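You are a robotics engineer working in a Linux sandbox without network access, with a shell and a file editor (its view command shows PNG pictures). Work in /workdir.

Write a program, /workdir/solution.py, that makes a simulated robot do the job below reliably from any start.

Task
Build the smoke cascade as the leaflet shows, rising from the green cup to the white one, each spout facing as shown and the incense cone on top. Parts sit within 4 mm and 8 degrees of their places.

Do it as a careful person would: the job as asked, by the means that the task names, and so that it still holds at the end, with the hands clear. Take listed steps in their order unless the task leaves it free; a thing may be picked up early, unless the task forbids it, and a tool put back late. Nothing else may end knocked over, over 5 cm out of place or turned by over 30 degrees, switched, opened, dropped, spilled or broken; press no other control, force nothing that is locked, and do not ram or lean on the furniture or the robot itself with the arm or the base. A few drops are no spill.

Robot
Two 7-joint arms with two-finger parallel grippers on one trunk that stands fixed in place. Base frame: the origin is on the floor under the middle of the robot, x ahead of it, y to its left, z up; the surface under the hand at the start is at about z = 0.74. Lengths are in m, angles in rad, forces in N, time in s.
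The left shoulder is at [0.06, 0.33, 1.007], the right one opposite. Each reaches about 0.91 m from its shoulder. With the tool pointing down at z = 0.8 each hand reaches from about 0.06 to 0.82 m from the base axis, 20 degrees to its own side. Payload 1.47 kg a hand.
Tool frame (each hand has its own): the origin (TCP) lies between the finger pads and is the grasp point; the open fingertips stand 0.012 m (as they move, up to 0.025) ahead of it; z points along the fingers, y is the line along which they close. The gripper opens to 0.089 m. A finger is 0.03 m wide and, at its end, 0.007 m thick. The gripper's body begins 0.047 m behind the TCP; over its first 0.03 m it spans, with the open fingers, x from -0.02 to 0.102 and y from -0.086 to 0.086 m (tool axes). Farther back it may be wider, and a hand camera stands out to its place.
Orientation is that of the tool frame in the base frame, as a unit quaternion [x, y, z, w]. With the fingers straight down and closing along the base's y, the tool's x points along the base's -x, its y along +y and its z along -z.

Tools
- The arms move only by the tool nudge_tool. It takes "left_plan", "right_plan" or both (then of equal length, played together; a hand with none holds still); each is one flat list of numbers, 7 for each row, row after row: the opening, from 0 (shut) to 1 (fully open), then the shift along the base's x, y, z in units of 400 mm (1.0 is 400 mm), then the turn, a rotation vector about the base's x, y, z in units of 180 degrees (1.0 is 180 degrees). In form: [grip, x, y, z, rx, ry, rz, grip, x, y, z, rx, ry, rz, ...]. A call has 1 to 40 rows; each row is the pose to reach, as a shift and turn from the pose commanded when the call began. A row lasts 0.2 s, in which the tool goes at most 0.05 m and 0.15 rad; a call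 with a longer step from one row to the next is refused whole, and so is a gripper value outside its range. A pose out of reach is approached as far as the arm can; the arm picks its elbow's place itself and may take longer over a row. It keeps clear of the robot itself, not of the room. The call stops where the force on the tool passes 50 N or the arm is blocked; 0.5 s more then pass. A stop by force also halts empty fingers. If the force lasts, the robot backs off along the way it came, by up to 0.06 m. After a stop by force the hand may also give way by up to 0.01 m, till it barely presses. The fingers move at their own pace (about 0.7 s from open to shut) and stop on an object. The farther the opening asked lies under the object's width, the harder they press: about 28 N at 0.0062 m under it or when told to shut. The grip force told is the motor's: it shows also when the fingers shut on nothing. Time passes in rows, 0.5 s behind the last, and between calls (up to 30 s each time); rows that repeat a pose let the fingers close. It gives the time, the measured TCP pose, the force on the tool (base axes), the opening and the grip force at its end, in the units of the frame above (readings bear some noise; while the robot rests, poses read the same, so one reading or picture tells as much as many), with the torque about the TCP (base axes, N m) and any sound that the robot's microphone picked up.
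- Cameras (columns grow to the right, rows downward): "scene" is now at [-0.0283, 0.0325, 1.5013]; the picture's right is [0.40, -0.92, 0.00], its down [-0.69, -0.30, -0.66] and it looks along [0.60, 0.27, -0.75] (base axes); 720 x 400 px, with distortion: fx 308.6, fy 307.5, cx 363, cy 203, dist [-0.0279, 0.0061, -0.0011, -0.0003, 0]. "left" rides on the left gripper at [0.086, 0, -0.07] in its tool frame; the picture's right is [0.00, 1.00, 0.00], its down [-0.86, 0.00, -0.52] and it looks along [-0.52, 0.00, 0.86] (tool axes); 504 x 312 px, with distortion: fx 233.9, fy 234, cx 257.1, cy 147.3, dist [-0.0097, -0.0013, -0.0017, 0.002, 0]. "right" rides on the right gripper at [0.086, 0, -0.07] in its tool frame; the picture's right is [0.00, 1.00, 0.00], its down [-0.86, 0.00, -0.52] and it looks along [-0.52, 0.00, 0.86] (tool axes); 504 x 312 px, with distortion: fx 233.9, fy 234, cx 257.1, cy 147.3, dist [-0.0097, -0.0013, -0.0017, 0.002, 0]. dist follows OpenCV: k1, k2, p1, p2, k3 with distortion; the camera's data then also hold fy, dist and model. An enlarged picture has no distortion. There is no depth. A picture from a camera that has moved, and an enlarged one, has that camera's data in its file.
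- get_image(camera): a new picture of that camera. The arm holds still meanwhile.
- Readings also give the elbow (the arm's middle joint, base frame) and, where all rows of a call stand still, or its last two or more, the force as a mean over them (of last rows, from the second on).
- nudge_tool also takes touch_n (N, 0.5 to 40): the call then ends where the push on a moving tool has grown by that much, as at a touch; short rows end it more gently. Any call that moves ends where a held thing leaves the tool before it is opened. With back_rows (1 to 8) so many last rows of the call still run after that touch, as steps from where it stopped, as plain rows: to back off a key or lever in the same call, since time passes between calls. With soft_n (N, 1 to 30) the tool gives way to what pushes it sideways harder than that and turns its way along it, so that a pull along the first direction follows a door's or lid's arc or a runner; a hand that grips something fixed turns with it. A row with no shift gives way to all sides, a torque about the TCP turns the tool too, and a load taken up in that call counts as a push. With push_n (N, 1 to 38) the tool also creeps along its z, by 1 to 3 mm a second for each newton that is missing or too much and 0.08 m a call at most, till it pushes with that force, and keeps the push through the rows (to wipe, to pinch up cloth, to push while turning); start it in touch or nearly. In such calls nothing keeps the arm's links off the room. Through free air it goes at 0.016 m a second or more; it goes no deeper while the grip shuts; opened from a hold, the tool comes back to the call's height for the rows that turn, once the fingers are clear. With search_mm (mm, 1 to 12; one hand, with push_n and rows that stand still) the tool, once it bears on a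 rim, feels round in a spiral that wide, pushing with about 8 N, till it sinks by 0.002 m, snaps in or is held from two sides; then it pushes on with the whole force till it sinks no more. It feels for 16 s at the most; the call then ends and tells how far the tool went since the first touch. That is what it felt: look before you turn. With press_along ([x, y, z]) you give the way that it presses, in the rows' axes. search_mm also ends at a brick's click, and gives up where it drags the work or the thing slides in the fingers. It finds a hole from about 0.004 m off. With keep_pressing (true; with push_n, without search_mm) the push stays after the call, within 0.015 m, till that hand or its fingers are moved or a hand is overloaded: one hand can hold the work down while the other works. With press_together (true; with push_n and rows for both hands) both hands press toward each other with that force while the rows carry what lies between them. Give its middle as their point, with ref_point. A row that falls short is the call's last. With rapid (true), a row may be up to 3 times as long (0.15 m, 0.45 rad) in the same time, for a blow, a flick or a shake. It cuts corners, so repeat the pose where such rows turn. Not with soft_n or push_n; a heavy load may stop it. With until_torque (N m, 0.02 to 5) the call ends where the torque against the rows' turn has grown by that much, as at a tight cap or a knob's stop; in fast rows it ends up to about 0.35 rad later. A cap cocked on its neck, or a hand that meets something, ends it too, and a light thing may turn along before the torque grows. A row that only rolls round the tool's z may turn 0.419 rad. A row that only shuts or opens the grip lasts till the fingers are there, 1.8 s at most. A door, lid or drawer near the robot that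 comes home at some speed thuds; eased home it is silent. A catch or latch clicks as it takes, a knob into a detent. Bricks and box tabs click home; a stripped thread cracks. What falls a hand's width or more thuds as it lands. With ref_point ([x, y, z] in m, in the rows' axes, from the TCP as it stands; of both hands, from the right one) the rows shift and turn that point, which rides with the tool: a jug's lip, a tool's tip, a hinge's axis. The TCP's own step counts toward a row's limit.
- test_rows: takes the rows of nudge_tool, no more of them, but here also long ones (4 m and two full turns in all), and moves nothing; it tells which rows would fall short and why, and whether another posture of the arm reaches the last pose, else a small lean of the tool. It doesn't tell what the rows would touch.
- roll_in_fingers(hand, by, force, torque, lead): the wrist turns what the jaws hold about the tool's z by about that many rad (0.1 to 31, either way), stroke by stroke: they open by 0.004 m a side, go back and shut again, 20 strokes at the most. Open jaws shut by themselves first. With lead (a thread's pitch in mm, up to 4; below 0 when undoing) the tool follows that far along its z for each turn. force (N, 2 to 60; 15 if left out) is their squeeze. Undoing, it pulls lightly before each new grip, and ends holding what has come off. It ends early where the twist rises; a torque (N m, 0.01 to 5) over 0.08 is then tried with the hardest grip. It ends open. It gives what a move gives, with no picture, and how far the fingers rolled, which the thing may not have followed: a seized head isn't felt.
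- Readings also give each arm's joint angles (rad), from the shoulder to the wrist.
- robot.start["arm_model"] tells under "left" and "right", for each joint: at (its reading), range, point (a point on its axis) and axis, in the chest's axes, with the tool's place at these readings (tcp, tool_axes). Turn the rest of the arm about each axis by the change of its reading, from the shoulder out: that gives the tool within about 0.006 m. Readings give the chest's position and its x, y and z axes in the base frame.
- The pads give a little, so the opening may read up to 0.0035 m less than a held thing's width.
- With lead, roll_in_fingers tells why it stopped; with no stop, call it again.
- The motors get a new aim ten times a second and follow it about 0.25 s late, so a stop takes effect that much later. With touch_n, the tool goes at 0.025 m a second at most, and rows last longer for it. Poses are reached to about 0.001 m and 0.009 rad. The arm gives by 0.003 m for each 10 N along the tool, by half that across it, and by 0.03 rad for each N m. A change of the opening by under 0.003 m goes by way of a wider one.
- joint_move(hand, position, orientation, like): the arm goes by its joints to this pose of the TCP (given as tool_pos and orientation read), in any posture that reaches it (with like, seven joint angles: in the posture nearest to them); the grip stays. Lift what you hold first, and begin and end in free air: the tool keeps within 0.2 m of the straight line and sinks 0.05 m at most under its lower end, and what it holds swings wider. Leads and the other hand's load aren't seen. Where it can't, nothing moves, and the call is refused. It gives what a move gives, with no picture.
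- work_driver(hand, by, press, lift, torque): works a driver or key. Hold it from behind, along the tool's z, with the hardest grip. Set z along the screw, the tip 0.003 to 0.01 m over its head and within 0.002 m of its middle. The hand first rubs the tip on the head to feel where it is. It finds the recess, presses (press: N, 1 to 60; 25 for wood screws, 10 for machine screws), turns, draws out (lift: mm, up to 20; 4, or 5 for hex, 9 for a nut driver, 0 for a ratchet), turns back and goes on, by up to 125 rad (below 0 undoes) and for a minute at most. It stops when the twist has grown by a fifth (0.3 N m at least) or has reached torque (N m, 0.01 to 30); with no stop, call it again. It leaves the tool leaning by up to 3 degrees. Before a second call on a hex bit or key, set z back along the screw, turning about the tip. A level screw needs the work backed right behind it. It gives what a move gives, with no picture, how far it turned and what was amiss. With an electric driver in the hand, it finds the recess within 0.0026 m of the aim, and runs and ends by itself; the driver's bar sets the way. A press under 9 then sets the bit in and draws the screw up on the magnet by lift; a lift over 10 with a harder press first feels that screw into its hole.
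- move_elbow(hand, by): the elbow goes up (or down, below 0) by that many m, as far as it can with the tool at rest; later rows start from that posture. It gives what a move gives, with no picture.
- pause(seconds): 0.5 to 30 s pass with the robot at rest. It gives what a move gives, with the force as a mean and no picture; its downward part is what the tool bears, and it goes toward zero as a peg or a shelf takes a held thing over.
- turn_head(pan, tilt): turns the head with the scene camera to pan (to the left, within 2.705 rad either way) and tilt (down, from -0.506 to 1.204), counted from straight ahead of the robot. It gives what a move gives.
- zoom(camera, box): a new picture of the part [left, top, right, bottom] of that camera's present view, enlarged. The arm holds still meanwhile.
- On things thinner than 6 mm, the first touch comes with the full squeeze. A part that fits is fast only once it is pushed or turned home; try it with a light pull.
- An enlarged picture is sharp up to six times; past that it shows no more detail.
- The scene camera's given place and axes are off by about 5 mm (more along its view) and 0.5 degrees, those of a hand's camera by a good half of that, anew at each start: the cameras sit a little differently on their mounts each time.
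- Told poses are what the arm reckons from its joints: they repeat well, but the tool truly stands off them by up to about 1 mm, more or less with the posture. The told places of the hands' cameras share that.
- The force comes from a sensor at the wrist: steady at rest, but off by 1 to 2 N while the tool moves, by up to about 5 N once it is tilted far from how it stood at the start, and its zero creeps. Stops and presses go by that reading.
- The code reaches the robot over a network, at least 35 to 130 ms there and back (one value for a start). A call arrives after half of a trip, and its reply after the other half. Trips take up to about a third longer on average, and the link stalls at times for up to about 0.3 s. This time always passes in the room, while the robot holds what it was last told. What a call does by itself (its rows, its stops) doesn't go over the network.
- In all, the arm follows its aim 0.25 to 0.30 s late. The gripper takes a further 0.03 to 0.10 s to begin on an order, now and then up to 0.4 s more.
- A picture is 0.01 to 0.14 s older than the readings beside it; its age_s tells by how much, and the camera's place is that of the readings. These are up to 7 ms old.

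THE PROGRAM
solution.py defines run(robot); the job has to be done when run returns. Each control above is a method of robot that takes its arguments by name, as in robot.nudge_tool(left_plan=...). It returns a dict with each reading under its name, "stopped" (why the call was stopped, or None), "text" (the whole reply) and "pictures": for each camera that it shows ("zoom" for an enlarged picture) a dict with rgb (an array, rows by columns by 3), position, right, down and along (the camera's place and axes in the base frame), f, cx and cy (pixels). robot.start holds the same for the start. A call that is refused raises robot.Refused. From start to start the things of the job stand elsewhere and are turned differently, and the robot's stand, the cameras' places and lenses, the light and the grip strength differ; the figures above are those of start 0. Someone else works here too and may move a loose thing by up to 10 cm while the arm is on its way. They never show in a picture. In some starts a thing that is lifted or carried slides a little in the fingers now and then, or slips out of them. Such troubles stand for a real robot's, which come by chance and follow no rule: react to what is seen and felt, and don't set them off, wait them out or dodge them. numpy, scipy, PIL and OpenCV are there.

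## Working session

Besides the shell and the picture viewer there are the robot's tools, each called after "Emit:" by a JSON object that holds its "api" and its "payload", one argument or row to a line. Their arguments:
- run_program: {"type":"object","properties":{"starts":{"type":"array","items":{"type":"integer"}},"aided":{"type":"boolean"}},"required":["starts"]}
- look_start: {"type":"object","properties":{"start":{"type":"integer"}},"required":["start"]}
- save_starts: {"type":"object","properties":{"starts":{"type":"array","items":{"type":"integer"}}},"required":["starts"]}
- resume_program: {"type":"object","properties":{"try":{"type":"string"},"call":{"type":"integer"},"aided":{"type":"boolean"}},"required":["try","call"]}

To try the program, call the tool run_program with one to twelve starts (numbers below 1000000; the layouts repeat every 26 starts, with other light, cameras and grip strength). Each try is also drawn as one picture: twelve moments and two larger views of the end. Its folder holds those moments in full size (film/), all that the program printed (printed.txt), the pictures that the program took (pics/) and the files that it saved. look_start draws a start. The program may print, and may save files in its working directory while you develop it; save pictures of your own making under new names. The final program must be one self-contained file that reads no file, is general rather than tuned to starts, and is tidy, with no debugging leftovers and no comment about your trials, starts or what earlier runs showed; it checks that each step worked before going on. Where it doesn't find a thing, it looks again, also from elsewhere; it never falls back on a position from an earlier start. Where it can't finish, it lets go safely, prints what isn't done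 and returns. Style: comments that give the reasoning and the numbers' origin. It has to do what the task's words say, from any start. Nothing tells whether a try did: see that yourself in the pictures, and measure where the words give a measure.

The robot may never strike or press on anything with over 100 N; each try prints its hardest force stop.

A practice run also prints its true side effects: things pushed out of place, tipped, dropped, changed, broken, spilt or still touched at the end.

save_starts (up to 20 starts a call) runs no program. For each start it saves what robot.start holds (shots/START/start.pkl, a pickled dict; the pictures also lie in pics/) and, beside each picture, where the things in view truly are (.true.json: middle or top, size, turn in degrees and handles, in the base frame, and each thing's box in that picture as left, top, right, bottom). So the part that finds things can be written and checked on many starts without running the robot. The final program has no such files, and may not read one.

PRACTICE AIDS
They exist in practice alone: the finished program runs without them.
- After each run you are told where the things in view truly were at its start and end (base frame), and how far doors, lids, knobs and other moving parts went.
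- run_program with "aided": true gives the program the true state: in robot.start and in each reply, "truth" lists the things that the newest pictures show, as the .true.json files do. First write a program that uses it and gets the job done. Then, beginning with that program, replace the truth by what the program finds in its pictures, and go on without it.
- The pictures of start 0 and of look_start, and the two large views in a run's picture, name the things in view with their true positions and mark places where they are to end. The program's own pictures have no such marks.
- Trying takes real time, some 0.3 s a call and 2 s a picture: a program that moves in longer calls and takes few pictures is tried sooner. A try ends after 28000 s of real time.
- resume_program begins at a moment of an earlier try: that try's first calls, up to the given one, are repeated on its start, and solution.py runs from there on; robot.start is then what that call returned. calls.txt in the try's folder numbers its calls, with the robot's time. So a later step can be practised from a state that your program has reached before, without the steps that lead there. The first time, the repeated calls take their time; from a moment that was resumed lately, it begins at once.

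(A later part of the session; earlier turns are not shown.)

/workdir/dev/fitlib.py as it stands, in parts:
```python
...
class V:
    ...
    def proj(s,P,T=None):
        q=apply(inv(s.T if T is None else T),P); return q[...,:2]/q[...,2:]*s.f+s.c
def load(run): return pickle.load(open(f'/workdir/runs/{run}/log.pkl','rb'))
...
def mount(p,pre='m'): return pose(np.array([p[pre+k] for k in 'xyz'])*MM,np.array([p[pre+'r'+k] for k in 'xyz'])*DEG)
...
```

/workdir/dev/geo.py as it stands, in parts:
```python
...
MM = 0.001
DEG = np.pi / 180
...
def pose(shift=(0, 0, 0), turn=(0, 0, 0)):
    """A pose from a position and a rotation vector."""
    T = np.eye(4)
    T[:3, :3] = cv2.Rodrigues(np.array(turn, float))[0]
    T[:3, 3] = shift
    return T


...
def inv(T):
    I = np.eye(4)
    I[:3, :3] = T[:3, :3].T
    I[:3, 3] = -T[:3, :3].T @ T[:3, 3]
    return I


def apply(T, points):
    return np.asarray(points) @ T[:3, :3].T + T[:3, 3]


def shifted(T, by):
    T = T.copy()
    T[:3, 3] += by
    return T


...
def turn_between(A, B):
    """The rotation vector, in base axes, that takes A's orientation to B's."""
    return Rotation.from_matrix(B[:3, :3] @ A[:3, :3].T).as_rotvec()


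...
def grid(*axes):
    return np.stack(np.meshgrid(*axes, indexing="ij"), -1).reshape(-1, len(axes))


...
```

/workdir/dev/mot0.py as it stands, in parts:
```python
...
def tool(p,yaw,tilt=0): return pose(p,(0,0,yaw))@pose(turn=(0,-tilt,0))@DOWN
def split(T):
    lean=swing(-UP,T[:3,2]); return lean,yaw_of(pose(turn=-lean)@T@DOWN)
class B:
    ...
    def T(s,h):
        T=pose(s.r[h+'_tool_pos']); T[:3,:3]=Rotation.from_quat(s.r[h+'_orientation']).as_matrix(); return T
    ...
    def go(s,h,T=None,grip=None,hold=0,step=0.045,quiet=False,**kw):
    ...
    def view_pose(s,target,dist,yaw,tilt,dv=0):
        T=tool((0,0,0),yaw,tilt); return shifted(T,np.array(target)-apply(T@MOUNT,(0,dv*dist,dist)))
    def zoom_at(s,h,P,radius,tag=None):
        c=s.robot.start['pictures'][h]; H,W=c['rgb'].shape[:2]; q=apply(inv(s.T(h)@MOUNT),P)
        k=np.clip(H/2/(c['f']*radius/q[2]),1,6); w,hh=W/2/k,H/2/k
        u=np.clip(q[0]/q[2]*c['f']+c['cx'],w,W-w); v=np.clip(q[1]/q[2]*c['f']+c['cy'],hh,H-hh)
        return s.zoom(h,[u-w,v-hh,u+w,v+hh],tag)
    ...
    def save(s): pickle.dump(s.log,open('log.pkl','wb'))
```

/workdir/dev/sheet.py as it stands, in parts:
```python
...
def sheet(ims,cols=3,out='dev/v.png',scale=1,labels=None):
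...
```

```bash
cd /workdir; cat dev/fit_parts.py dev/fit_parts2.py dev/fit_fing.py dev/fit_basin.py dev/sheet.py; cat solution.py | sed -n '/^def run/,$p'; cat shots/3/pics/000_scene.true.json | head -c 3500
```

```text
from fitlib import *
L=load('009_start1'); M=pickle.load(open('basin_fit.pkl','rb'))
def views(tag,skip=()): 
    return [V(r) for i,(t,r) in enumerate(L) if t==tag and i not in skip]
def run(vs,mk,P,Ls=(8,6,4,3,3,2,2),R=25,gam=0.6,show=(0,),**kw):
    for i in range(len(vs)): P.update(mountP(f'_{i}',0.3,0.06))
    def build(p):
        it=mk(p)
        return [(v.told@mount(M,v.r['hand'][0])@mount(p,f'_{i}'),it) for i,v in enumerate(vs)]
    if R: init(vs,build,P,['X','Y'],R)
    p,B=fit(vs,build,P,Ls,**kw)
    return [draw(vs[i],B[i][1],1,gam) for i in show]
def cup(p):
    R,lo,w=p['R'],p['lo'],p['w']; n=48
    bowl=[circle(0,12,n),square(6.2,12,n),square(6.2,2,n),square(8,0,n),circle(p['rf'],0,n),circle(p['rf'],12,n),circle(R-p['d1'],p['z1'],n,lobes=lo*0.6),circle(R,p['z2'],n,lobes=lo),circle(R,p['H']-0.7,n,lobes=lo),circle(R-0.8,p['H'],n,lobes=lo),circle(R-w+0.8,p['H'],n,lobes=lo),circle(R-w,p['H']-0.7,n,lobes=lo),circle(R-w,25,n,lobes=lo),circle(R-7,20,n),circle(0,16,n)]
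    def U(x,h,z0,z1,t): return [(x,h,z0),(x,h,z1),(x,h-t,z1),(x,h-t,z0+t),(x,t-h,z0+t),(x,t-h,z1),(x,-h,z1),(x,-h,z0)]
    sp=capped([U(R-2,p['h0'],p['b0'],p['t0'],p['t']),U(R+p['L'],p['h1'],p['b1'],p['t1'],p['t'])])
    return Mesh([bowl,sp])
def at(p): return upright(p['X']*MM,p['Y']*MM,0.74,p['A']*DEG)
if __name__=='__main__':
    ims=[]
    for n,c,a,R,sk in(('green',(474,-322),-121,28,()),('yellow',(691,82),-146,26.4,()),('blue',(478,-150),-138,24.6,()),('white',(770,301),-88,23,(37,))):
        P=dict(X=[c[0]-6*np.cos(a*DEG),2],Y=[c[1]-6*np.sin(a*DEG),2],A=[a,1],R=[R,1],lo=[0.06,0.02],w=[2.5,0.5],rf=[13,1],d1=[3.5,1],z1=[19,1],z2=[25,1],H=[32,0.5],h0=[6,1],h1=[4.5,1],b0=[20,1],b1=[21,1],t0=[31,1],t1=[26,1],t=[1.6,0.5],L=[12,1])
        print(n); ims+=run(views(n,sk),lambda p:[(cup(p),at(p))],P,show=(0,))
    P=dict(X=[589,2],Y=[-97,2],A=[0,0],r0=[11,1],z0=[3,1],r1=[9.5,1],z1=[6,1],z2=[13,1],z3=[17,1],R=[12,1],H=[27,1],ro=[9.3,1],ri=[8,1],ch=[1.3,1],zf=[20,1],rh=[2.8,1])
    ims+=run(views('brass'),lambda p:[(Mesh([lathe([(0,0),(p['r0'],0),(p['r0'],p['z0']),(p['r1'],p['z1']),(p['r1'],p['z2']),(p['R'],p['z3']),(p['R'],p['H']),(p['ro'],p['H']),(p['ri'],p['H']-p['ch']),(p['ri'],p['zf']),(p['rh'],p['zf']),(p['rh'],1)],48)]),at(p))],P,Ls=(12,10,8,6,4,4,3,3,3),show=(1,3))
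    P=dict(X=[704,2],Y=[-149,2],A=[0,0],r0=[7.4,1],r1=[7.4,1],z1=[18,2],r2=[5,1],z2=[29,2],r3=[1,1],H=[37,1])
    ims+=run(views('incense'),lambda p:[(Mesh([lathe([(0,0),(p['r0'],0),(p['r1'],p['z1']),(p['r2'],p['z2']),(p['r3'],p['H']),(0,p['H'])],48)]),at(p))],P,Ls=(10,8,6,4,4,3,3,3))
    def holder(p):
        T=at(p); xs=[p['x%d'%k] for k in range(4)]
        it=[(Mesh([block(-p['a'],p['a'],-p['b'],p['b'],0,p['H'])],[l for x in xs for l in loop(oblong(p['s'],p['s'],p['H']+0.01)[::2]+[x,0,0])]),T)]
        for x,l in zip(xs,(74,122,50,98)):
            h=p['h']; c=p['c']; l=l+p['dl']
            it.append((Mesh([capped([oblong(h-c,h-c,0,0.3),oblong(h,h,c,p['cv']),oblong(h,h,l-c,p['cv']),oblong(h-c,h-c,l,0.3)])]),T@pose((x*MM,0,0.008))))
        return it
    P=dict(X=[687,2],Y=[244,2],A=[-84,1],a=[95,1],b=[25,1],H=[24,1],s=[8,1],x0=[-69,1],x1=[-23,1],x2=[23,1],x3=[69,1],h=[6,0.5],c=[0.8,0.4],cv=[1,0.4],dl=[0,1])
    ims+=run(views('longest'),holder,P,Ls=(4,3,3,2,2),R=0,show=(1,3))
    sheet(ims,3,'/workdir/dev/v.png')
from fit_parts import *
def cup(p):
    R,lo,w,H=p['R'],p['lo'],p['w'],p['H']; n=48; c=p['c']
    prof=[(R-p['d1'],p['z1'],p['l1']),(R-p['d2'],p['z2'],p['l2']),(R,H-c,1),(R-0.3*c,H-0.3*c,1),(R-c,H,1),(R-w+c,H,1),(R-w+0.3*c,H-0.3*c,1),(R-w,H-c,1),(R-w-1,25,0.6),(R-8,20,0),(0,16,0)]
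    bowl=[circle(0,12,n),square(6.2,12,n),square(6.2,2,n),square(8,0,n),circle(p['rf'],0,n),circle(p['rf'],12,n)]+[circle(r,z,n,lobes=lo*l) for r,z,l in prof]
    def U(x,h,z0,z1,t): return [(x,h,z0),(x,h,z1),(x,h-t,z1),(x,h-t,z0+p['tf']),(x,t-h,z0+p['tf']),(x,t-h,z1),(x,-h,z1),(x,-h,z0)]
    sp=capped([U(R-3,p['h0'],p['b0'],p['t0'],p['t']),U(R+p['L'],p['h1'],p['b1'],p['t1'],p['t'])])
    return Mesh([bowl,sp])
def finger(p):
    w=p['w']; y=w/2; tip=12+np.sqrt(55**2-(w/2-9)**2)-42.04+p['dz']
    def plate(a,z0,z1,y0,y1,c):
        ring=oblong(a,(z1-z0)/2,0,c,5)
        return capped([np.stack([ring[:,0],np.full(len(ring),yy),(z0+z1)/2-ring[:,1]],1) for yy in (y0,y1)])
    st=[plate(p['a0'],tip-38,tip-p['e0'],y+p['g'],y+p['t0'],p['c0']),plate(p['a1'],tip-40,tip,y+p['t0'],y+p['t1'],p['c1']),plate(p['a2'],tip-50,tip-p['e2'],y+p['t1'],y+p['t2'],p['c2'])]
    return Mesh(st+[np.array(s)*[-1,-1,1] for s in st]),tip
if __name__=='__main__':
    ims=[]
    for n,c,a,R,sk in(('green',(477.3,-317.2),-121,29,()),('yellow',(696.2,85.3),-146.5,27.2,()),('blue',(482.7,-146),-138.3,25.4,()),('white',(769.8,307),-87.6,23.6,(37,))):
        P=dict(X=[c[0],2],Y=[c[1],2],A=[a,1],R=[R,1],lo=[0.07,0.02],w=[2.9,0.3],c=[1.2,0.1],rf=[12.8,1],d1=[3.2,1],z1=[19.5,1],l1=[0.5,0.3],d2=[0.3,0.5],l2=[0.9,0.3],z2=[24.5,1],H=[33,0.5],h0=[6.5,1],h1=[5,1],b0=[22,1],b1=[22,1],t0=[32,1],t1=[26,1],t=[2.5,0.5],tf=[2,1],L=[11.4,1])
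        print(n); ims+=run(views(n,sk),lambda p:[(cup(p),at(p))],P,show=(0,),Ls=(4,4,3,3,3,2,2),R=0)
    vs=views('fingers')
    P=dict(dz=[0,0.5],g=[0,0.2],a0=[14.5,1],e0=[0.8,1],t0=[1.7,1],c0=[3,1],a1=[16,1],t1=[6.2,1],c1=[4,1],a2=[9,1],e2=[9,1],t2=[12,1],c2=[6,1],**mountP('l',3,0.3),**mountP('r',3,0.3))
    for k in P:
        if k[0] in 'lr': P[k][0]=M[k]
    def build(p): return [(MOUNT@mount(p,v.r['hand'][0]),[(finger({**p,'w':v.r['state'][v.r['hand']+'_width']*1000})[0],np.eye(4))]) for v in vs]
    for v,(T,it) in zip(vs,build({k:P[k][0] for k in P})): v.T=T; print(shift(v,*it[0],sil=True))
    init(vs,build,P,['lx','ly','lz','rx','ry','rz'],sil=True)
    keep=lambda v,m,E,t,uv,n:(m.V[E[:,0],2]*(1-t)+m.V[E[:,1],2]*t>m.V[:,2].max()-0.03)
    p,B=fit(vs,build,P,(10,8,6,5,4,3,3,2,2),sil=True,keep=keep)
    print({k:round(M[k],2) for k in P if k in M})
    ims+=[draw(vs[i],B[i][1],1,0.6) for i in (4,6)]
    sheet(ims,3,'/workdir/dev/v.png')
from fit_parts2 import *
vs=views('fingers')
P=dict(dz=[-1,1],g=[0,0.2],a0=[15,0.3],e0=[0.8,0.3],t0=[2,0],c0=[3,0.5],a1=[16,0.3],t1=[7,0.3],c1=[4,0.5],a2=[8,0.3],e2=[8,1],t2=[13.5,1],c2=[6,1],**mountP('l',0.4,0.05),**mountP('r',0.4,0.05))
for k in P:
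    if k[0] in 'lr': P[k][0]=M[k]
def build(p): return [(MOUNT@mount(p,v.r['hand'][0]),[(finger({**p,'w':v.r['state'][v.r['hand']+'_width']*1000})[0],np.eye(4))]) for v in vs]
B=build({k:P[k][0] for k in P})
for v,(T,it) in zip(vs,B): v.T=T; print(v.r['state'][v.r['hand']+'_width'],v.f,v.c)
ims=[draw(vs[i],B[i][1],1,0.6) for i in (0,4,7)]
keep=lambda v,m,E,t,uv,n:(m.V[E[:,0],2]*(1-t)+m.V[E[:,1],2]*t>m.V[:,2].max()-0.03)
p,B=fit(vs,build,P,(4,3,3,3,2,2,2,2),sil=True,keep=keep)
print({k:round(float(M[k]),2) for k in P if k in M})
ims=[draw(vs[i],B[i][1],2,0.6)[100:480,a:a+504] for i,a in ((0,0),(5,100),(7,250))]
sheet(ims,3,'/workdir/dev/v.png')
# basin rim and leaflet
vs=views('black')
P=dict(X=[532.8,1],Y=[75.7,1],A=[176.56,0],R0=[80,3],R=[86,2],H=[20,2],c=[2,0.5],ox=[0,1],oy=[0,1],z1=[8,2],R1=[84,2])
def basin(p):
    st=[]
    for x,y in((44,-18),(0,-18),(0,26),(-44,26)):
        st.append([circle(16,4,32,x,y),circle(14.15,28,32,x,y),square(8,28,32,x,y),square(6.2,26,32,x,y),square(6.2,12,32,x,y)])
    R,H,c=p['R'],p['H'],p['c']
    st.append([circle(r,z,64,p['ox'],p['oy']) for r,z in [(0,0),(p['R0'],0),(p['R1'],p['z1']),(R,H-c),(R-0.3*c,H-0.3*c),(R-c,H),(R-1.7*c,H-0.3*c),(R-2*c,H-c),(78,8),(72,4),(0,4)]])
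    return Mesh(st,sharp=40)
keep=lambda v,m,E,t,uv,n:(E[:,0]<640)|(norm(m.V[E[:,0],:2])>0.084)|(m.V[E[:,0],2]<0.001)
ims+=run(vs,lambda p:[(basin(p),at(p))],P,Ls=(3,3,2,2,2),R=0,keep=keep,show=(0,4,5))
sheet(ims,3,'/workdir/dev/v.png')
from fitlib import *
L=load('009_start1')
vs=[V(r) for t,r in load('008_start1') if t=='basin']; hs=['l']*len(vs)
for t,r in L:
    if t=='black': vs.append(V(r)); hs.append(r['hand'][0])
def basin(p):
    st=[]; d=p['d']
    for x,y in((d,-d/2),(0,-d/2),(0,d/2),(-d,d/2)):
        z=p['z']; x+=p['ox']; y+=p['oy']
        st.append([circle(p['rb'],4,32,x,y),circle(p['r'],z,32,x,y),square(p['so'],z,32,x,y),square(p['si'],z-p['ch'],32,x,y),square(p['si'],z-16,32,x,y)])
    st.append(lathe([(0,0),(p['R0'],0),(p['R'],p['H']-1.5),(p['R']-1.5,p['H']),(p['R']-3,p['H']-1.5),(76,4),(0,4)],64))
    return Mesh(st)
P=dict(X=[533,2],Y=[76,3],A=[176.6,2],z=[27,2],r=[13.4,2],rb=[15.3,2],so=[7.6,2],si=[5.9,2],ch=[1.8,2],d=[41.6,2],ox=[0,0],oy=[3.9,0],R=[86,0],R0=[80,0],H=[20,0],**mountP('l'),**mountP('r'))
P['lx'][0]=3.4;P['ly'][0]=0.9
def build(p):
    m=basin(p); T=upright(p['X']*MM,p['Y']*MM,0.74,p['A']*DEG)
    return [(v.told@mount(p,h)@mount(p,f'_{i}') if f'_{i}x' in p else v.told@mount(p,h),[(m,T)]) for i,(v,h) in enumerate(zip(vs,hs))]
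init(vs,build,P,['lx','ly','lz','rx','ry','rz','lrx','lry','rrx','rry'])
keep=lambda v,m,E,t,uv,n:(E[:,0]<640)
p,B=fit(vs,build,P,(5,4,4,3,3,3,2,2),keep=keep)
for k in P: P[k][0]=p[k]
for i in range(len(vs)): P.update(mountP(f'_{i}',0.4,0.08))
p,B=fit(vs,build,P,(3,3,2,2,2),keep=keep)
for i in range(len(vs)): print(hs[i],np.array([p[f'_{i}{k}'] for k in ('x','y','z','rx','ry','rz')]))
pickle.dump(p,open('basin_fit.pkl','wb'))
sheet([draw(vs[i],B[i][1],1.5,0.6) for i in (7,11)],2,'/workdir/dev/v.png')
import sys,pickle,numpy as np,cv2
from PIL import Image
def sheet(ims,cols=3,out='dev/v.png',scale=1,labels=None):
    H=max(i.shape[0] for i in ims); W=max(i.shape[1] for i in ims)
    rows=(len(ims)+cols-1)//cols
    S=np.zeros((rows*H,cols*W,3),np.uint8)
    for k,i in enumerate(ims):
        i=np.ascontiguousarray(i.copy())
        if i.ndim==2: i=np.dstack([i]*3)
        if labels: cv2.putText(i,str(labels[k]),(4,16),0,0.5,(255,0,0),1,cv2.LINE_AA)
        S[k//cols*H:k//cols*H+i.shape[0],k%cols*W:k%cols*W+i.shape[1]]=i
    if scale!=1: S=cv2.resize(S,None,fx=scale,fy=scale,interpolation=cv2.INTER_AREA if scale<1 else cv2.INTER_CUBIC)
    Image.fromarray(S).save(out)
if __name__=='__main__':
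    L=pickle.load(open(sys.argv[1]+'/log.pkl','rb'))
    idx=eval(sys.argv[2]) if len(sys.argv)>2 else range(len(L))
    sheet([list(L[i][1]['pictures'].values())[0]['rgb'] for i in idx],int(sys.argv[3]) if len(sys.argv)>3 else 3,labels=[f'{i} {L[i][0]}' for i in idx])
def run(robot):
    b=B(robot); BAS=upright(0.5328,0.0757,0.74,176.56*DEG); HOL=upright(0.6867,0.2434,0.74,-84.3*DEG)
    b.go('right',tool((0.28,-0.5,1.08),-2.0),quiet=True); h='left'
    def stem(x,l,sx,sy,off,yawb):
        top=apply(HOL,(x*MM,0,0.008+l*MM)); yaw=(-84.3+90+180)*DEG
        G=tool(top+[0,0,tip(0.012)-0.016],yaw)
        b.go(h,shifted(G,[0,0,0.12]),grip=0.3,quiet=True); b.go(h,shifted(G,[0,0,0.025]),hold=1,quiet=True); b.zoom_at(h,top,0.03,'pre')
        b.go(h,G,hold=1,touch_n=5); b.go(h,grip=0.004/0.0888,hold=2); b.zoom_at(h,top-[0,0,0.01],0.035,'held')
        b.go(h,shifted(G,[0,0,0.03]),step=0.01); b.go(h,shifted(G,[0,0,0.14]),quiet=True)
        mouth=apply(BAS,(sx*MM,sy*MM,0.028)); P=tool(mouth+[off[0],off[1],l*MM+tip(0.012)-0.016],yawb*DEG)
        b.go(h,shifted(P,[0,0,0.12]),quiet=True); b.go(h,shifted(P,[0,0,0.005]),hold=2); b.zoom_at(h,mouth,0.03,'hover'); b.zoom_at(h,mouth+[0,0,l*MM/2],0.06,'hover')
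        for k in range(3):
            r=b.go(h,shifted(P,[0,0,-0.03]),step=0.002,touch_n=5); print(r['text'][:200]); print('depth',(P[2,3]-b.T(h)[2,3])*1000,robot.pause(seconds=0.5)[h+'_wrist_force'])
        b.zoom_at(h,mouth,0.03,'in')
        b.go(h,grip=0.3,hold=2); b.go(h,shifted(P,[0,0,0.03]),step=0.01); b.zoom_at(h,mouth+[0,0,l*MM/2],0.05,'done'); print([t for t in b.log[-1][1]['truth'] if 'stem' in t['name'] or 'basin' in t['name']])
        b.go(h,shifted(P,[0,0,0.12]),quiet=True)
    stem(23,50,44,-18,(0,0),176.56-90)
    stem(-69,74,0,-18,(0.0015,0),176.56-90)
    b.go(h,tool((0.28,0.5,1.08),2.0),quiet=True); h='right'
    for c,a,R,l,sx,sy,da in (((0.4768,-0.3174),-120.6,29,50,44,-18,-90),):
        rim=np.array([*c,0.772]); w=2*R*MM*0.93
        G=tool(rim+[0,0,tip(w)-0.014],(a+22.5)*DEG)
        b.go(h,shifted(G,[0,0,0.1]),grip=0.85,quiet=True); b.go(h,G,hold=1); b.go(h,grip=(w-0.008)/0.0888,hold=2); b.zoom_at(h,rim,0.04,'held')
        b.go(h,shifted(G,[0,0,0.15]),quiet=True)
        top=apply(BAS,(sx*MM,sy*MM,0.008+l*MM)); P=tool(top+[0,0,0.032+tip(w)-0.014],(176.56+da+22.5)*DEG)
        b.go(h,shifted(P,[0,0,0.09]),quiet=True); b.go(h,shifted(P,[0,0,0.015]),hold=2); b.zoom_at(h,top+[0,0,0.02],0.05,'hover')
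        for k in range(3):
            r=b.go(h,shifted(P,[0,0,-0.025]),step=0.002,touch_n=5); print(r['text'][:200]); print('depth',(P[2,3]-b.T(h)[2,3])*1000,robot.pause(seconds=0.5)[h+'_wrist_force'])
        b.zoom_at(h,top+[0,0,0.01],0.05,'in')
        b.go(h,grip=0.7,hold=2); b.go(h,shifted(P,[0,0,0.05]),step=0.01); b.zoom_at(h,top,0.05,'done'); print([t for t in b.log[-1][1]['truth'] if 'green' in t['name'] or 'basin' in t['name']])
    b.save()
{"time_s": 0.0, "things": [{"name": "black basin", "centre": [0.601, 0.014, 0.753], "size": [0.174, 0.171, 0.026], "yaw": -90.0, "tilt": 0, "foot_top_z": [0.74, 0.766], "box": [336, 177, 390, 219]}, {"name": "shortest stem", "centre": [0.638, 0.227, 0.773], "size": [0.012, 0.012, 0.05], "yaw": -91.0, "tilt": 0, "foot_top_z": [0.748, 0.798], "box": [295, 178, 301, 188]}, {"name": "green spouted cup", "centre": [0.463, -0.358, 0.756], "size": [0.068, 0.056, 0.032], "yaw": 118.0, "tilt": 0, "foot_top_z": [0.74, 0.772], "box": [479, 222, 502, 240]}, {"name": "short stem", "centre": [0.64, 0.319, 0.785], "size": [0.012, 0.012, 0.074], "yaw": -91.0, "tilt": 0, "foot_top_z": [0.748, 0.822], "box": [265, 172, 274, 188]}, {"name": "yellow spouted cup", "centre": [0.544, 0.318, 0.756], "size": [0.065, 0.053, 0.032], "yaw": 152.0, "tilt": 0, "foot_top_z": [0.74, 0.772], "box": [258, 199, 275, 216]}, {"name": "long stem", "centre": [0.637, 0.181, 0.797], "size": [0.012, 0.012, 0.098], "yaw": -91.0, "tilt": 0, "foot_top_z": [0.748, 0.846], "box": [307, 168, 315, 189]}, {"name": "blue spouted cup", "centre": [0.454, -0.08, 0.756], "size": [0.061, 0.049, 0.032], "yaw": 10.0, "tilt": 0, "foot_top_z": [0.74, 0.772], "box": [387, 225, 404, 244]}, {"name": "longest stem", "centre": [0.639, 0.273, 0.809], "size": [0.012, 0.012, 0.122], "yaw":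 -91.0, "tilt": 0, "foot_top_z": [0.748, 0.87], "box": [276, 162, 287, 188]}, {"name": "white spouted cup", "centre": [0.444, 0.273, 0.756], "size": [0.058, 0.046, 0.032], "yaw": -47.0, "tilt": 0, "foot_top_z": [0.74, 0.772], "box": [263, 228, 283, 245]}, {"name": "brass cone collar", "centre": [0.552, -0.132, 0.753], "size": [0.024, 0.023, 0.027], "yaw": -26.0, "tilt": 0, "foot_top_z": [0.74, 0.767], "box": [405, 204, 414, 216]}, {"name": "incense cone", "centre": [0.505, -0.284, 0.758], "size": [0.015, 0.015, 0.037], "yaw": -10.0, "tilt": 0, "foot_top_z": [0.74, 0.777], "box": [457, 217, 463, 226]}, {"name": "raw paste bar", "centre": [0.449, 0.845, 0.746], "size": [0.162, 0.017, 0.012], "yaw": -90.0, "tilt": 0, "foot_top_z": [0.74, 0.752], "box": [60, 231, 117, 238]}, {"name": "raw paste bar", "centre": [0.402, 0.845, 0.746], "size": [0.162, 0.017, 0.012], "yaw": -90.0, "tilt": 0, "foot_top_z": [0.74, 0.752], "box": [62, 245, 108, 252]}, {"name": "raw paste bar", "centre": [0.496, 0.845, 0.746], "size": [0.162, 0.017, 0.012], "yaw": -90.0, "tilt": 0, "foot_top_z": [0.74, 0.752], "box": [71, 218, 124, 225]}, {"name": "wooden punch", "centre": [0.545, 0.845, 0.756], "size": [0.165, 0.018, 0.032], "yaw": -90.0, "tilt": 0, "foot_top_z": [0.74, 0.772], "box": [74, 203, 132, 213]}, {"name": "raw paste bar", "centre": [0.355, 0.845, 0.746], "size": [0.162, 0.017, 0.012], "yaw": -90.0, "tilt": 0, "foot_top_z": [0.74, 0.752], "box": [68, 259, 99, 266]}]}
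```

View /workdir/start0/pics/000_scene.png

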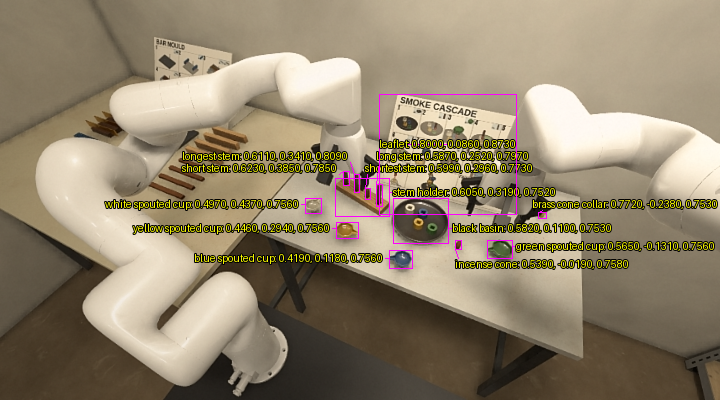

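```bash
cd /workdir; cat runs/010_start1/printed.txt | cut -c1-260 | head -70
```

```text
go left [0.689  0.2205 0.8056] err [ 0.1  0.2 24.4] [ 0.5 -0.2  0.3] stopped in row 1 (left hand): the force on the tool changed by as much as was asked; the commanded pose now lies on the row's line, as far along as the tool got F [0.3, -0.5, 0.8] w 0.0269 0.
go left [0.6891 0.2207 0.83  ] err [ 1.5 -0.8  4.1] [ 0.   0.  -0.5] None F [-0.2, 0.0, 5.4] w 0.0036 0.9 t 12.7 kin [ 0.083 -0.278] [-0.035, 0.735, 0.291, 1.405, -0.237, 1.033, 0.403] []
go left [0.689  0.2205 0.8356] err [-0.7  1.  -1.1] [-0.1 -0.2  0.1] None F [0.2, 0.0, 4.0] w 0.0036 0.6 t 13.5 kin [ 0.082 -0.272] [-0.045, 0.724, 0.295, 1.422, -0.227, 1.025, 0.401] []
go left [0.689  0.2205 0.9456] err [-0.7 -0.9 -2.5] [-0.5  0.2  0. ] None F [0.0, 0.0, 0.1] w 0.0036 0.0 t 14.9 kin [ 0.057 -0.272] [-0.035, 0.635, 0.309, 1.248, -0.182, 1.286, 0.372] []
go left [0.49   0.0963 0.8306] err [-0.2 -0.8 -0.1] [0.1 0.4 0.1] None F [-0.2, 0.2, 0.0] w 0.0036 0.1 t 19.6 kin [0.23  1.133] [-0.133, 0.326, 0.654, 2.129, -0.279, 0.778, -0.93] []
go left [0.49   0.0963 0.7956] err [0.6 0.2 0.5] [ 0.1 -0.1  0.1] None F [-0.2, 0.0, 0.3] w 0.0036 0.1 t 23.9 kin [0.234 1.133] [-0.096, 0.398, 0.606, 2.149, -0.358, 0.691, -0.876] []
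time: 23.9
left_tool_pos: [0.4906, 0.0965, 0.7961]
left_orientation: [-0.686, 0.727, 0.0, 0.001]
left_wrist_force: [-0.2, 0.0, 0.3]
left_ft_torque: [0.01, -0.03, -0.01]
left_width: 0.0036
left_gripper
depth 29.478120870983894 [0.0, 0.1, 0.2]
go left [0.49   0.0963 0.7956] err [-0.7  0.4 -0.9] [ 0.1 -0.1 -0.4] None F [-0.1, -0.1, 0.1] w 0.0036 0.1 t 25.7 kin [0.234 1.133] [-0.098, 0.398, 0.607, 2.154, -0.361, 0.688, -0.883] []
time: 25.7
left_tool_pos: [0.4893, 0.0967, 0.7947]
left_orientation: [-0.683, 0.73, 0.0, 0.001]
left_wrist_force: [-0.1, -0.1, 0.1]
left_ft_torque: [0.01, -0.01, -0.01]
left_width: 0.0036
left_gripper
depth 30.87812087098396 [0.0, 0.0, 0.1]
go left [0.49   0.0963 0.7956] err [1.1 0.2 0.7] [-0.4 -0.2  0.1] None F [-0.2, 0.1, 0.2] w 0.0036 0.0 t 27.6 kin [0.234 1.133] [-0.103, 0.396, 0.609, 2.152, -0.351, 0.684, -0.885] []
time: 27.6
left_tool_pos: [0.4911, 0.0965, 0.7963]
left_orientation: [-0.686, 0.727, -0.004, -0.001]
left_wrist_force: [-0.2, 0.1, 0.2]
left_ft_torque: [-0.01, -0.03, 0.0]
left_width: 0.0036
left_grip
depth 29.278120870983916 [-0.1, 0.2, 0.0]
go left [0.4911 0.0965 0.7963] err [-0.1 -0.1 -0.1] [0. 0. 0.] None F [-0.2, 0.1, 0.1] w 0.0264 0.1 t 30.0 kin [0.235 1.134] [-0.103, 0.396, 0.609, 2.152, -0.351, 0.682, -0.885] []
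go left [0.49   0.0963 0.8556] err [-0.9 -0.1 -0.3] [0.2 0.3 0.1] None F [-0.3, 0.2, -0.2] w 0.0264 0.0 t 31.8 kin [0.225 1.133] [-0.152, 0.267, 0.675, 2.117, -0.225, 0.833, -0.967] []
[{'name': 'black basin', 'centre': [0.533, 0.076, 0.753], 'size': [0.174, 0.171, 0.026], 'yaw': 177.0, 'tilt': 0, 'foot_top_z': [0.74, 0.766]}, {'name': 'shortest stem', 'centre': [0.689, 0.221, 0.773], 'size': [0.012, 0.012, 0.05], 'yaw': -84.0, 'tilt': 0, 'f
go left [0.6798 0.3121 0.8296] err [ 1.7 -0.3  7.4] [-0.4 -0.4 -0.1] stopped in row 2 (left hand): the force on the tool changed by as much as was asked; the commanded pose now lies on the row's line, as far along as the tool got F [0.0, 0.1, 1.0] w 0.0264 0.7
go left [0.6815 0.3118 0.837 ] err [0.  0.2 0.7] [-0.1 -0.  -0. ] None F [-0.2, 0.0, 1.9] w 0.012 21.7 t 40.9 kin [ 0.1   -0.125] [-0.197, 0.66, 0.288, 1.52, -0.199, 0.984, 0.241] []
go left [0.6798 0.3121 0.8596] err [-0.4 -0.6 -1.2] [ 0.2  0.4 -0.1] None F [0.0, 0.1, -0.2] w 0.012 22.0 t 42.2 kin [ 0.096 -0.128] [-0.188, 0.634, 0.286, 1.496, -0.197, 1.047, 0.244] []
go left [0.5354 0.0937 0.8546] err [-0.1  0.1  0.5] [-0.2  0.1  0. ] None F [-0.3, -0.3, 0.3] w 0.012 21.9 t 48.3 kin [0.184 1.169] [-0.133, 0.408, 0.649, 1.943, -0.307, 0.89, -0.956] []
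go left [0.5354 0.0937 0.8196] err [ 0.9 -0.2 35.5] [-0.2  0.1  0.2] stopped in row 3 (left hand): the force on the tool changed by as much as was asked; the commanded pose now lies on the row's line, as far along as the tool got F [0.1, -0.3, 0.2] w 0.012 22.
time: 49.6
left_tool_pos: [0.5363, 0.0935, 0.8551]
left_orientation: [-0.687, 0.727, -0.001, -0.002]
left_wrist_force: [0.1, -0.3, 0.2]
left_ft_torque: [0.02, -0.01, -0.01]
left_width: 0.012
left_grip
depth -5.521879129016027 [0.1, -0.1, 0.1]
go left [0.5354 0.0937 0.8196] err [ 0.3 -0.6 19.6] [-0.2  0.1  0.2] stopped in row 11 (left hand): the force on the tool changed by as much as was asked; the commanded pose now lies on the row's line, as far along as the tool got F [0.1, 0.2, 0.8] w 0.012 21.
time: 53.4
left_tool_pos: [0.5357, 0.0931, 0.8392]
left_orientation: [-0.687, 0.727, -0.001, -0.002]
left_wrist_force: [0.1, 0.2, 0.8]
left_ft_torque: [0.02, 0.01, 0.0]
left_width: 0.012
left_gripper_
depth 10.378120870983999 [-0.1, -1.2, 0.1]
go left [0.5354 0.0937 0.8196] err [ 0.4 -0.5 19.7] [-0.2  0.   0.2] stopped in row 3 (left hand): the force on the tool changed by as much as was asked; the commanded pose now lies on the row's line, as far along as the tool got F [0.1, -0.1, 0.6] w 0.012 22.
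time: 55.6
left_tool_pos: [0.5358, 0.0932, 0.8393]
left_orientation: [-0.687, 0.727, -0.001, -0.001]
left_wrist_force: [0.1, -0.1, 0.6]
left_ft_torque: [-0.02, -0.01, 0.0]
left_width: 0.012
left_gripp
depth 10.278120870983898 [0.1, 0.2, 0.5]
go left [0.5358 0.0932 0.8393] err [-0.1 -0.1  0. ] [0. 0. 0.] None F [0.1, 0.2, 0.1] w 0.0259 0.1 t 58.0 kin [0.187 1.166] [-0.119, 0.436, 0.632, 1.953, -0.332, 0.857, -0.941] []
go left [0.5354 0.0937 0.8796] err [-0.5  1.  -0.2] [ 0.2 -0.1 -0.4] None F [0.0, 0.3, -0.1] w 0.0259 0.0 t 59.7 kin [0.179 1.169] [-0.141, 0.363, 0.663, 1.923, -0.278, 0.946, -0.984] []
[{'name': 'black basin', 'centre': [0.533, 0.076, 0.753], 'size': [0.174, 0.171, 0.026], 'yaw': 177.0, 'tilt': 0, 'foot_top_z': [0.74, 0.766]}, {'name': 'shortest stem', 'centre': [0.688, 0.221, 0.773], 'size': [0.012, 0.012, 0.05], 'yaw': -84.0, 'tilt': 0, 'f
go right [ 0.4768 -0.3174  0.7786] err [-0.5 -0.4  0.1] [-0.2  0.   0.1] None F [0.0, -0.1, -0.2] w 0.0761 0.0 t 67.3 kin [ 0.308 -1.399] [0.548, 0.209, -0.501, 2.442, 0.195, 0.525, -1.545] []
```

```bash
cd /workdir; cat dev/geo.py dev/mot0.py > solution.py; cat >> solution.py <<'EOF'

def run(robot):
    b=B(robot); np.set_printoptions(precision=2,suppress=True,linewidth=200)
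    b.go('right',tool((0.28,-0.5,1.08),-2.0),quiet=True)
    # tracking: commanded-relative moves
    h='left'; b.go(h,tool((0.55,0.1,0.95),0.3),hold=2,quiet=True); base=b.T(h)[:3,3].copy(); tot=np.zeros(3)
    def mv(d,n,**kw):
        nonlocal tot
        d=np.array(d)*MM; rows=[float(x) for t in list(np.arange(1,n+1)/n)+[1]*kw.pop('hold',0) for x in (1,*(d*t/0.4),0,0,0)]
        b.r=robot.nudge_tool(left_plan=rows,**kw); tot=tot+d
        print(d*1000,n,kw,(b.T(h)[:3,3]-base-tot)*1000,np.round(turn_between(tool((0,0,0),0.3),b.T(h))/DEG,1),b.r['time'])
    for d,n,kw in [((0,0,-30),2,{}),((0,0,0),2,{}),((0,0,-10),5,{}),((0,0,-10),5,dict(touch_n=5)),((0,0,-10),5,dict(touch_n=5)),((1,0,0),1,{}),((1,0,0),1,{}),((-1,0,0),1,{}),((0,1,0),1,{}),((0,0,-5),3,dict(touch_n=5)),((0,0,-5),3,dict(touch_n=5)),((0,0,40),2,{}),((0,0,-20),4,{}),((2,2,-10),4,{}),((0,0,-10),4,dict(hold=3)),((50,50,40),3,{}),((-50,-50,0),3,{}),((0,0,-20),4,{}),((0,0,-20),4,{})]:
        mv(d,n,**kw)
    # gripper outline
    P=np.array([0.40,0.05,1.0])
    b.go('left',tool(P-[0,0,0.06],0),quiet=True)
    V=b.view_pose(P,0.27,np.pi/2,55*DEG); b.go('right',shifted(V,[0,-0.05,0.03]),quiet=True); b.go('right',V)
    for yaw in (0,np.pi/2):
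        for g in (1,0.65,0.14):
            b.go('left',tool(P-[0,0,0.06],yaw),grip=g,hold=4,quiet=True); b.zoom_at('right',P,0.1,f'{yaw:.1f} {g}')
    b.save()
EOF
python3 - <<'EOF'
import json,glob,pickle,numpy as np
for n in range(26):
    th={}
    for f in glob.glob(f'shots/{n}/pics/*.true.json'):
        for t in json.load(open(f))['things']: th.setdefault(t['name'],[]).append(t)
    s=pickle.load(open(f'shots/{n}/start.pkl','rb'))
    print(n,th['black basin'][0]['foot_top_z'] if 'black basin' in th else None,s['chest position'] if 'chest position' in s else '',s.get('head pan, tilt'),sorted(k for k in th if not any(w in k for w in('stem','cup','basin','collar'))) if n in(0,3,16,19) else len(th))
print(s.keys())
EOF
```

```text
0 [0.74, 0.766] [-0.0, 0.0, 1.007] [0.415, 0.85] ['incense cone', 'leaflet']
1 [0.74, 0.766] [0.0001, -0.0, 1.0068] [0.003, 0.887] 13
2 [0.74, 0.766] [0.0001, 0.0, 1.0071] [-0.049, 0.862] 13
3 [0.74, 0.766] [-0.0002, -0.0, 1.0069] [0.017, 0.901] ['incense cone', 'raw paste bar', 'wooden punch']
4 [0.74, 0.766] [-0.0001, -0.0001, 1.0069] [0.155, 0.74] 13
5 [0.74, 0.766] [-0.0, -0.0001, 1.007] [0.096, 0.859] 13
6 [0.74, 0.766] [0.0001, 0.0, 1.0071] [0.34, 0.881] 13
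7 [0.74, 0.766] [-0.0002, -0.0001, 1.0069] [0.152, 0.864] 12
8 [0.74, 0.766] [0.0001, -0.0001, 1.0071] [-0.009, 0.932] 13
9 [0.74, 0.766] [0.0001, 0.0001, 1.007] [0.227, 0.862] 13
10 [0.74, 0.766] [-0.0, -0.0001, 1.0072] [-0.068, 1.004] 13
11 [0.74, 0.766] [0.0002, -0.0001, 1.007] [-0.073, 0.876] 13
12 [0.74, 0.766] [0.0, -0.0002, 1.0069] [0.145, 0.86] 12
13 [0.74, 0.766] [-0.0002, -0.0, 1.0072] [-0.044, 0.859] 13
14 [0.74, 0.766] [-0.0002, 0.0001, 1.0068] [0.117, 0.892] 12
15 [0.74, 0.766] [0.0001, 0.0001, 1.0071] [0.222, 0.848] 12
16 [0.74, 0.766] [0.0001, 0.0001, 1.0069] [0.496, 0.894] ['incense cone', 'raw paste bar', 'wooden punch']
17 [0.74, 0.766] [0.0001, 0.0001, 1.0071] [-0.007, 0.876] 12
18 [0.74, 0.766] [-0.0001, 0.0, 1.0068] [0.028, 0.915] 11
19 [0.74, 0.766] [0.0001, -0.0001, 1.007] [0.578, 0.867] ['incense cone']
20 [0.74, 0.766] [0.0, 0.0, 1.0072] [0.23, 0.71] 13
21 [0.74, 0.766] [0.0002, 0.0001, 1.0071] [0.527, 0.89] 14
22 [0.74, 0.766] [-0.0001, 0.0, 1.0069] [0.044, 0.923] 13
23 [0.74, 0.766] [-0.0001, 0.0001, 1.007] [0.131, 0.782] 12
24 [0.74, 0.766] [-0.0001, 0.0, 1.007] [0.11, 0.846] 13
25 [0.74, 0.766] [0.0001, -0.0, 1.007] [0.117, 0.911] 11
dict_keys(['stopped', 'text', 'time', 'left_tool_pos', 'left_orientation', 'left_wrist_force', 'left_ft_torque', 'left_width', 'left_gripper_force', 'left_joint angles', 'left_elbow', 'right_tool_pos', 'right_orientation', 'right_wrist_force', 'right_ft_torque', 'right_width', 'right_gripper_force', 'right_joint angles', 'right_elbow', 'chest position', 'chest axes', 'head pan, tilt', 'pictures', 'arm_model'])
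```

Emit:
{"api": "run_program", "payload": {
  "starts": [1],
  "aided": true
}}

```text
start 1: the program ran to its end; ended at 58 s after 37 calls; force stops 0; side effects: none; picture: runs/011_start1/film.png
truly, at the start (base frame, m): black basin middle [0.533, 0.076, 0.753], turned 177.0 degrees; shortest stem middle [0.689, 0.221, 0.773], turned -84.0 degrees; green spouted cup middle [0.474, -0.322, 0.756], turned -121.0 degrees; short stem middle [0.68, 0.312, 0.785], turned -84.0 degrees; yellow spouted cup middle [0.691, 0.082, 0.756], turned -146.0 degrees; long stem middle [0.693, 0.175, 0.797], turned -84.0 degrees; blue spouted cup middle [0.478, -0.15, 0.756], turned -138.0 degrees; longest stem middle [0.684, 0.267, 0.809], turned -84.0 degrees; white spouted cup middle [0.77, 0.301, 0.756], turned -88.0 degrees; brass cone collar middle [0.589, -0.097, 0.753], turned 38.0 degrees; incense cone middle [0.704, -0.149, 0.758], turned -106.0 degrees; raw paste bar middle [0.452, 0.845, 0.746], turned -90.0 degrees; raw paste bar middle [0.405, 0.845, 0.746], turned -90.0 degrees; raw paste bar middle [0.499, 0.845, 0.746], turned -90.0 degrees; raw paste bar middle [0.546, 0.845, 0.746], turned -90.0 degrees; wooden punch middle [0.595, 0.845, 0.756], turned -90.0 degrees
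truly, at the end (base frame, m): black basin middle [0.533, 0.076, 0.753], turned 177.0 degrees; shortest stem middle [0.689, 0.221, 0.773], turned -84.0 degrees; green spouted cup middle [0.474, -0.322, 0.756], turned -121.0 degrees; short stem middle [0.68, 0.312, 0.785], turned -84.0 degrees; yellow spouted cup middle [0.691, 0.082, 0.756], turned -146.0 degrees; long stem middle [0.693, 0.175, 0.797], turned -84.0 degrees; blue spouted cup middle [0.478, -0.15, 0.756], turned -138.0 degrees; longest stem middle [0.684, 0.267, 0.809], turned -84.0 degrees; white spouted cup middle [0.77, 0.301, 0.756], turned -88.0 degrees; brass cone collar middle [0.589, -0.097, 0.753], turned 38.0 degrees; incense cone middle [0.704, -0.149, 0.758], turned -106.0 degrees; stem holder middle [0.687, 0.244, 0.752], turned -84.0 degrees
[  0.   0. -30.] 2 {} [-0.7 -0.1  0. ] [0.1 0.2 0.2] 15.1
[0. 0. 0.] 2 {} [-0.8 -0.1 -0.5] [0.1 0.2 0.2] 16.1
[  0.   0. -10.] 5 {} [-0.3  0.6  0.4] [0.1 0.2 0.2] 17.7
[  0.   0. -10.] 5 {'touch_n': 5} [-0.5  0.5  0. ] [0.1 0.2 0.2] 19.3
[  0.   0. -10.] 5 {'touch_n': 5} [0.1 0.4 0.2] [0.2 0.1 0.2] 20.9
[1. 0. 0.] 1 {} [-0.2  0.2  0.2] [0.1 0.2 0.2] 21.7
[1. 0. 0.] 1 {} [-0.2  0.5  0.3] [0.1 0.2 0.2] 22.4
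[-1.  0.  0.] 1 {} [-0.3  0.6  0.1] [0.2 0.1 0.2] 23.2
[0. 1. 0.] 1 {} [-0.4  0.6  0.3] [0.1 0.2 0.2] 24.0
[ 0.  0. -5.] 3 {'touch_n': 5} [-0.6  0.7 -0.1] [0.1 0.2 0.2] 25.2
[ 0.  0. -5.] 3 {'touch_n': 5} [-0.5  0.7  0.3] [0.1 0.2 0.2] 26.4
[ 0.  0. 40.] 2 {} [-0.6  0.   0.3] [-0.   0.   0.2] 27.4
[  0.   0. -20.] 4 {} [-0.3  0.2 -0.3] [0.1 0.  0.2] 28.7
[  2.   2. -10.] 4 {} [-0.6  0.2  0.4] [-0.   0.   0.2] 30.1
[  0.   0. -10.] 4 {} [-0.3  0.3  0.2] [-0.   0.   0.2] 32.1
[50. 50. 40.] 3 {} [-0.3  0.1  0.3] [-0.   0.1  0.1] 33.3
[-50. -50.   0.] 3 {} [-0.4  0.7  0.2] [ 0.1 -0.1  0.2] 34.5
[  0.   0. -20.] 4 {} [-0.6  0.2 -0.3] [0.1 0.  0.2] 35.9
[  0.   0. -20.] 4 {} [-0.8  0.2  0.3] [-0.   0.   0.2] 37.2
go right [ 0.4  -0.11  1.05] err [ 0.  -0.1 -0.4] [0.  0.1 0. ] None F [0.7, -3.0, -2.9] w 0.0888 0.0 t 45.4 kin [0.34 2.01] [-0.01, -0.417, 0.101, 2.45, 1.075, 1.265, 1.211] []
```

```bash
cd /workdir/dev; cat > t1.py <<'EOF'
from fitlib import *
L=load('011_start1'); ims=[]
for t,r in L:
    v=V(r); s=r['state']; T=pose(s['left_tool_pos']); T[:3,:3]=Rotation.from_quat(s['left_orientation']).as_matrix()
    M=pickle.load(open('basin_fit.pkl','rb')); v.T=v.told@mount(M,'r')
    # rectify onto the tool's mid plane
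    side=float(t.split()[0])<1
    a=np.arange(-110,130,0.5)*MM; z=np.arange(-160,40,0.5)*MM; g=grid(z,a)
    P=np.stack([g[:,1]*side,g[:,1]*(not side),g[:,0]],1)
    uv=v.proj(apply(T,P)).reshape(len(z),len(a),2).astype(np.float32)
    im=cv2.remap((255*(v.rgb/255.)**0.6).astype(np.uint8),uv[...,0],uv[...,1],cv2.INTER_CUBIC)
    for k in range(-100,130,20): cv2.line(im,((k+110)*2,0),((k+110)*2,400),(255,0,0) if k==0 else (0,160,255),1); cv2.putText(im,str(k),((k+110)*2,395),0,0.35,(255,255,0))
    for k in range(-160,40,20): cv2.line(im,(0,(k+160)*2),(480,(k+160)*2),(255,0,0) if k==0 else (0,160,255),1); cv2.putText(im,str(k),(0,(k+160)*2),0,0.35,(255,255,0))
    ims.append(im); print(t,s['left_width'],apply(inv(T),v.T[:3,3]))
sheet(ims,3,'v.png')
EOF
python3 t1.py
```

```text
0.0 1 0.0888 [ 0.001 -0.276 -0.082]
0.0 0.65 0.0581 [ 0.004 -0.276 -0.078]
0.0 0.14 0.012 [ 0.001 -0.276 -0.081]
1.6 1 0.0888 [ 0.276  0.002 -0.081]
1.6 0.65 0.0576 [ 0.276  0.001 -0.08 ]
1.6 0.14 0.012 [ 0.277  0.004 -0.08 ]
```

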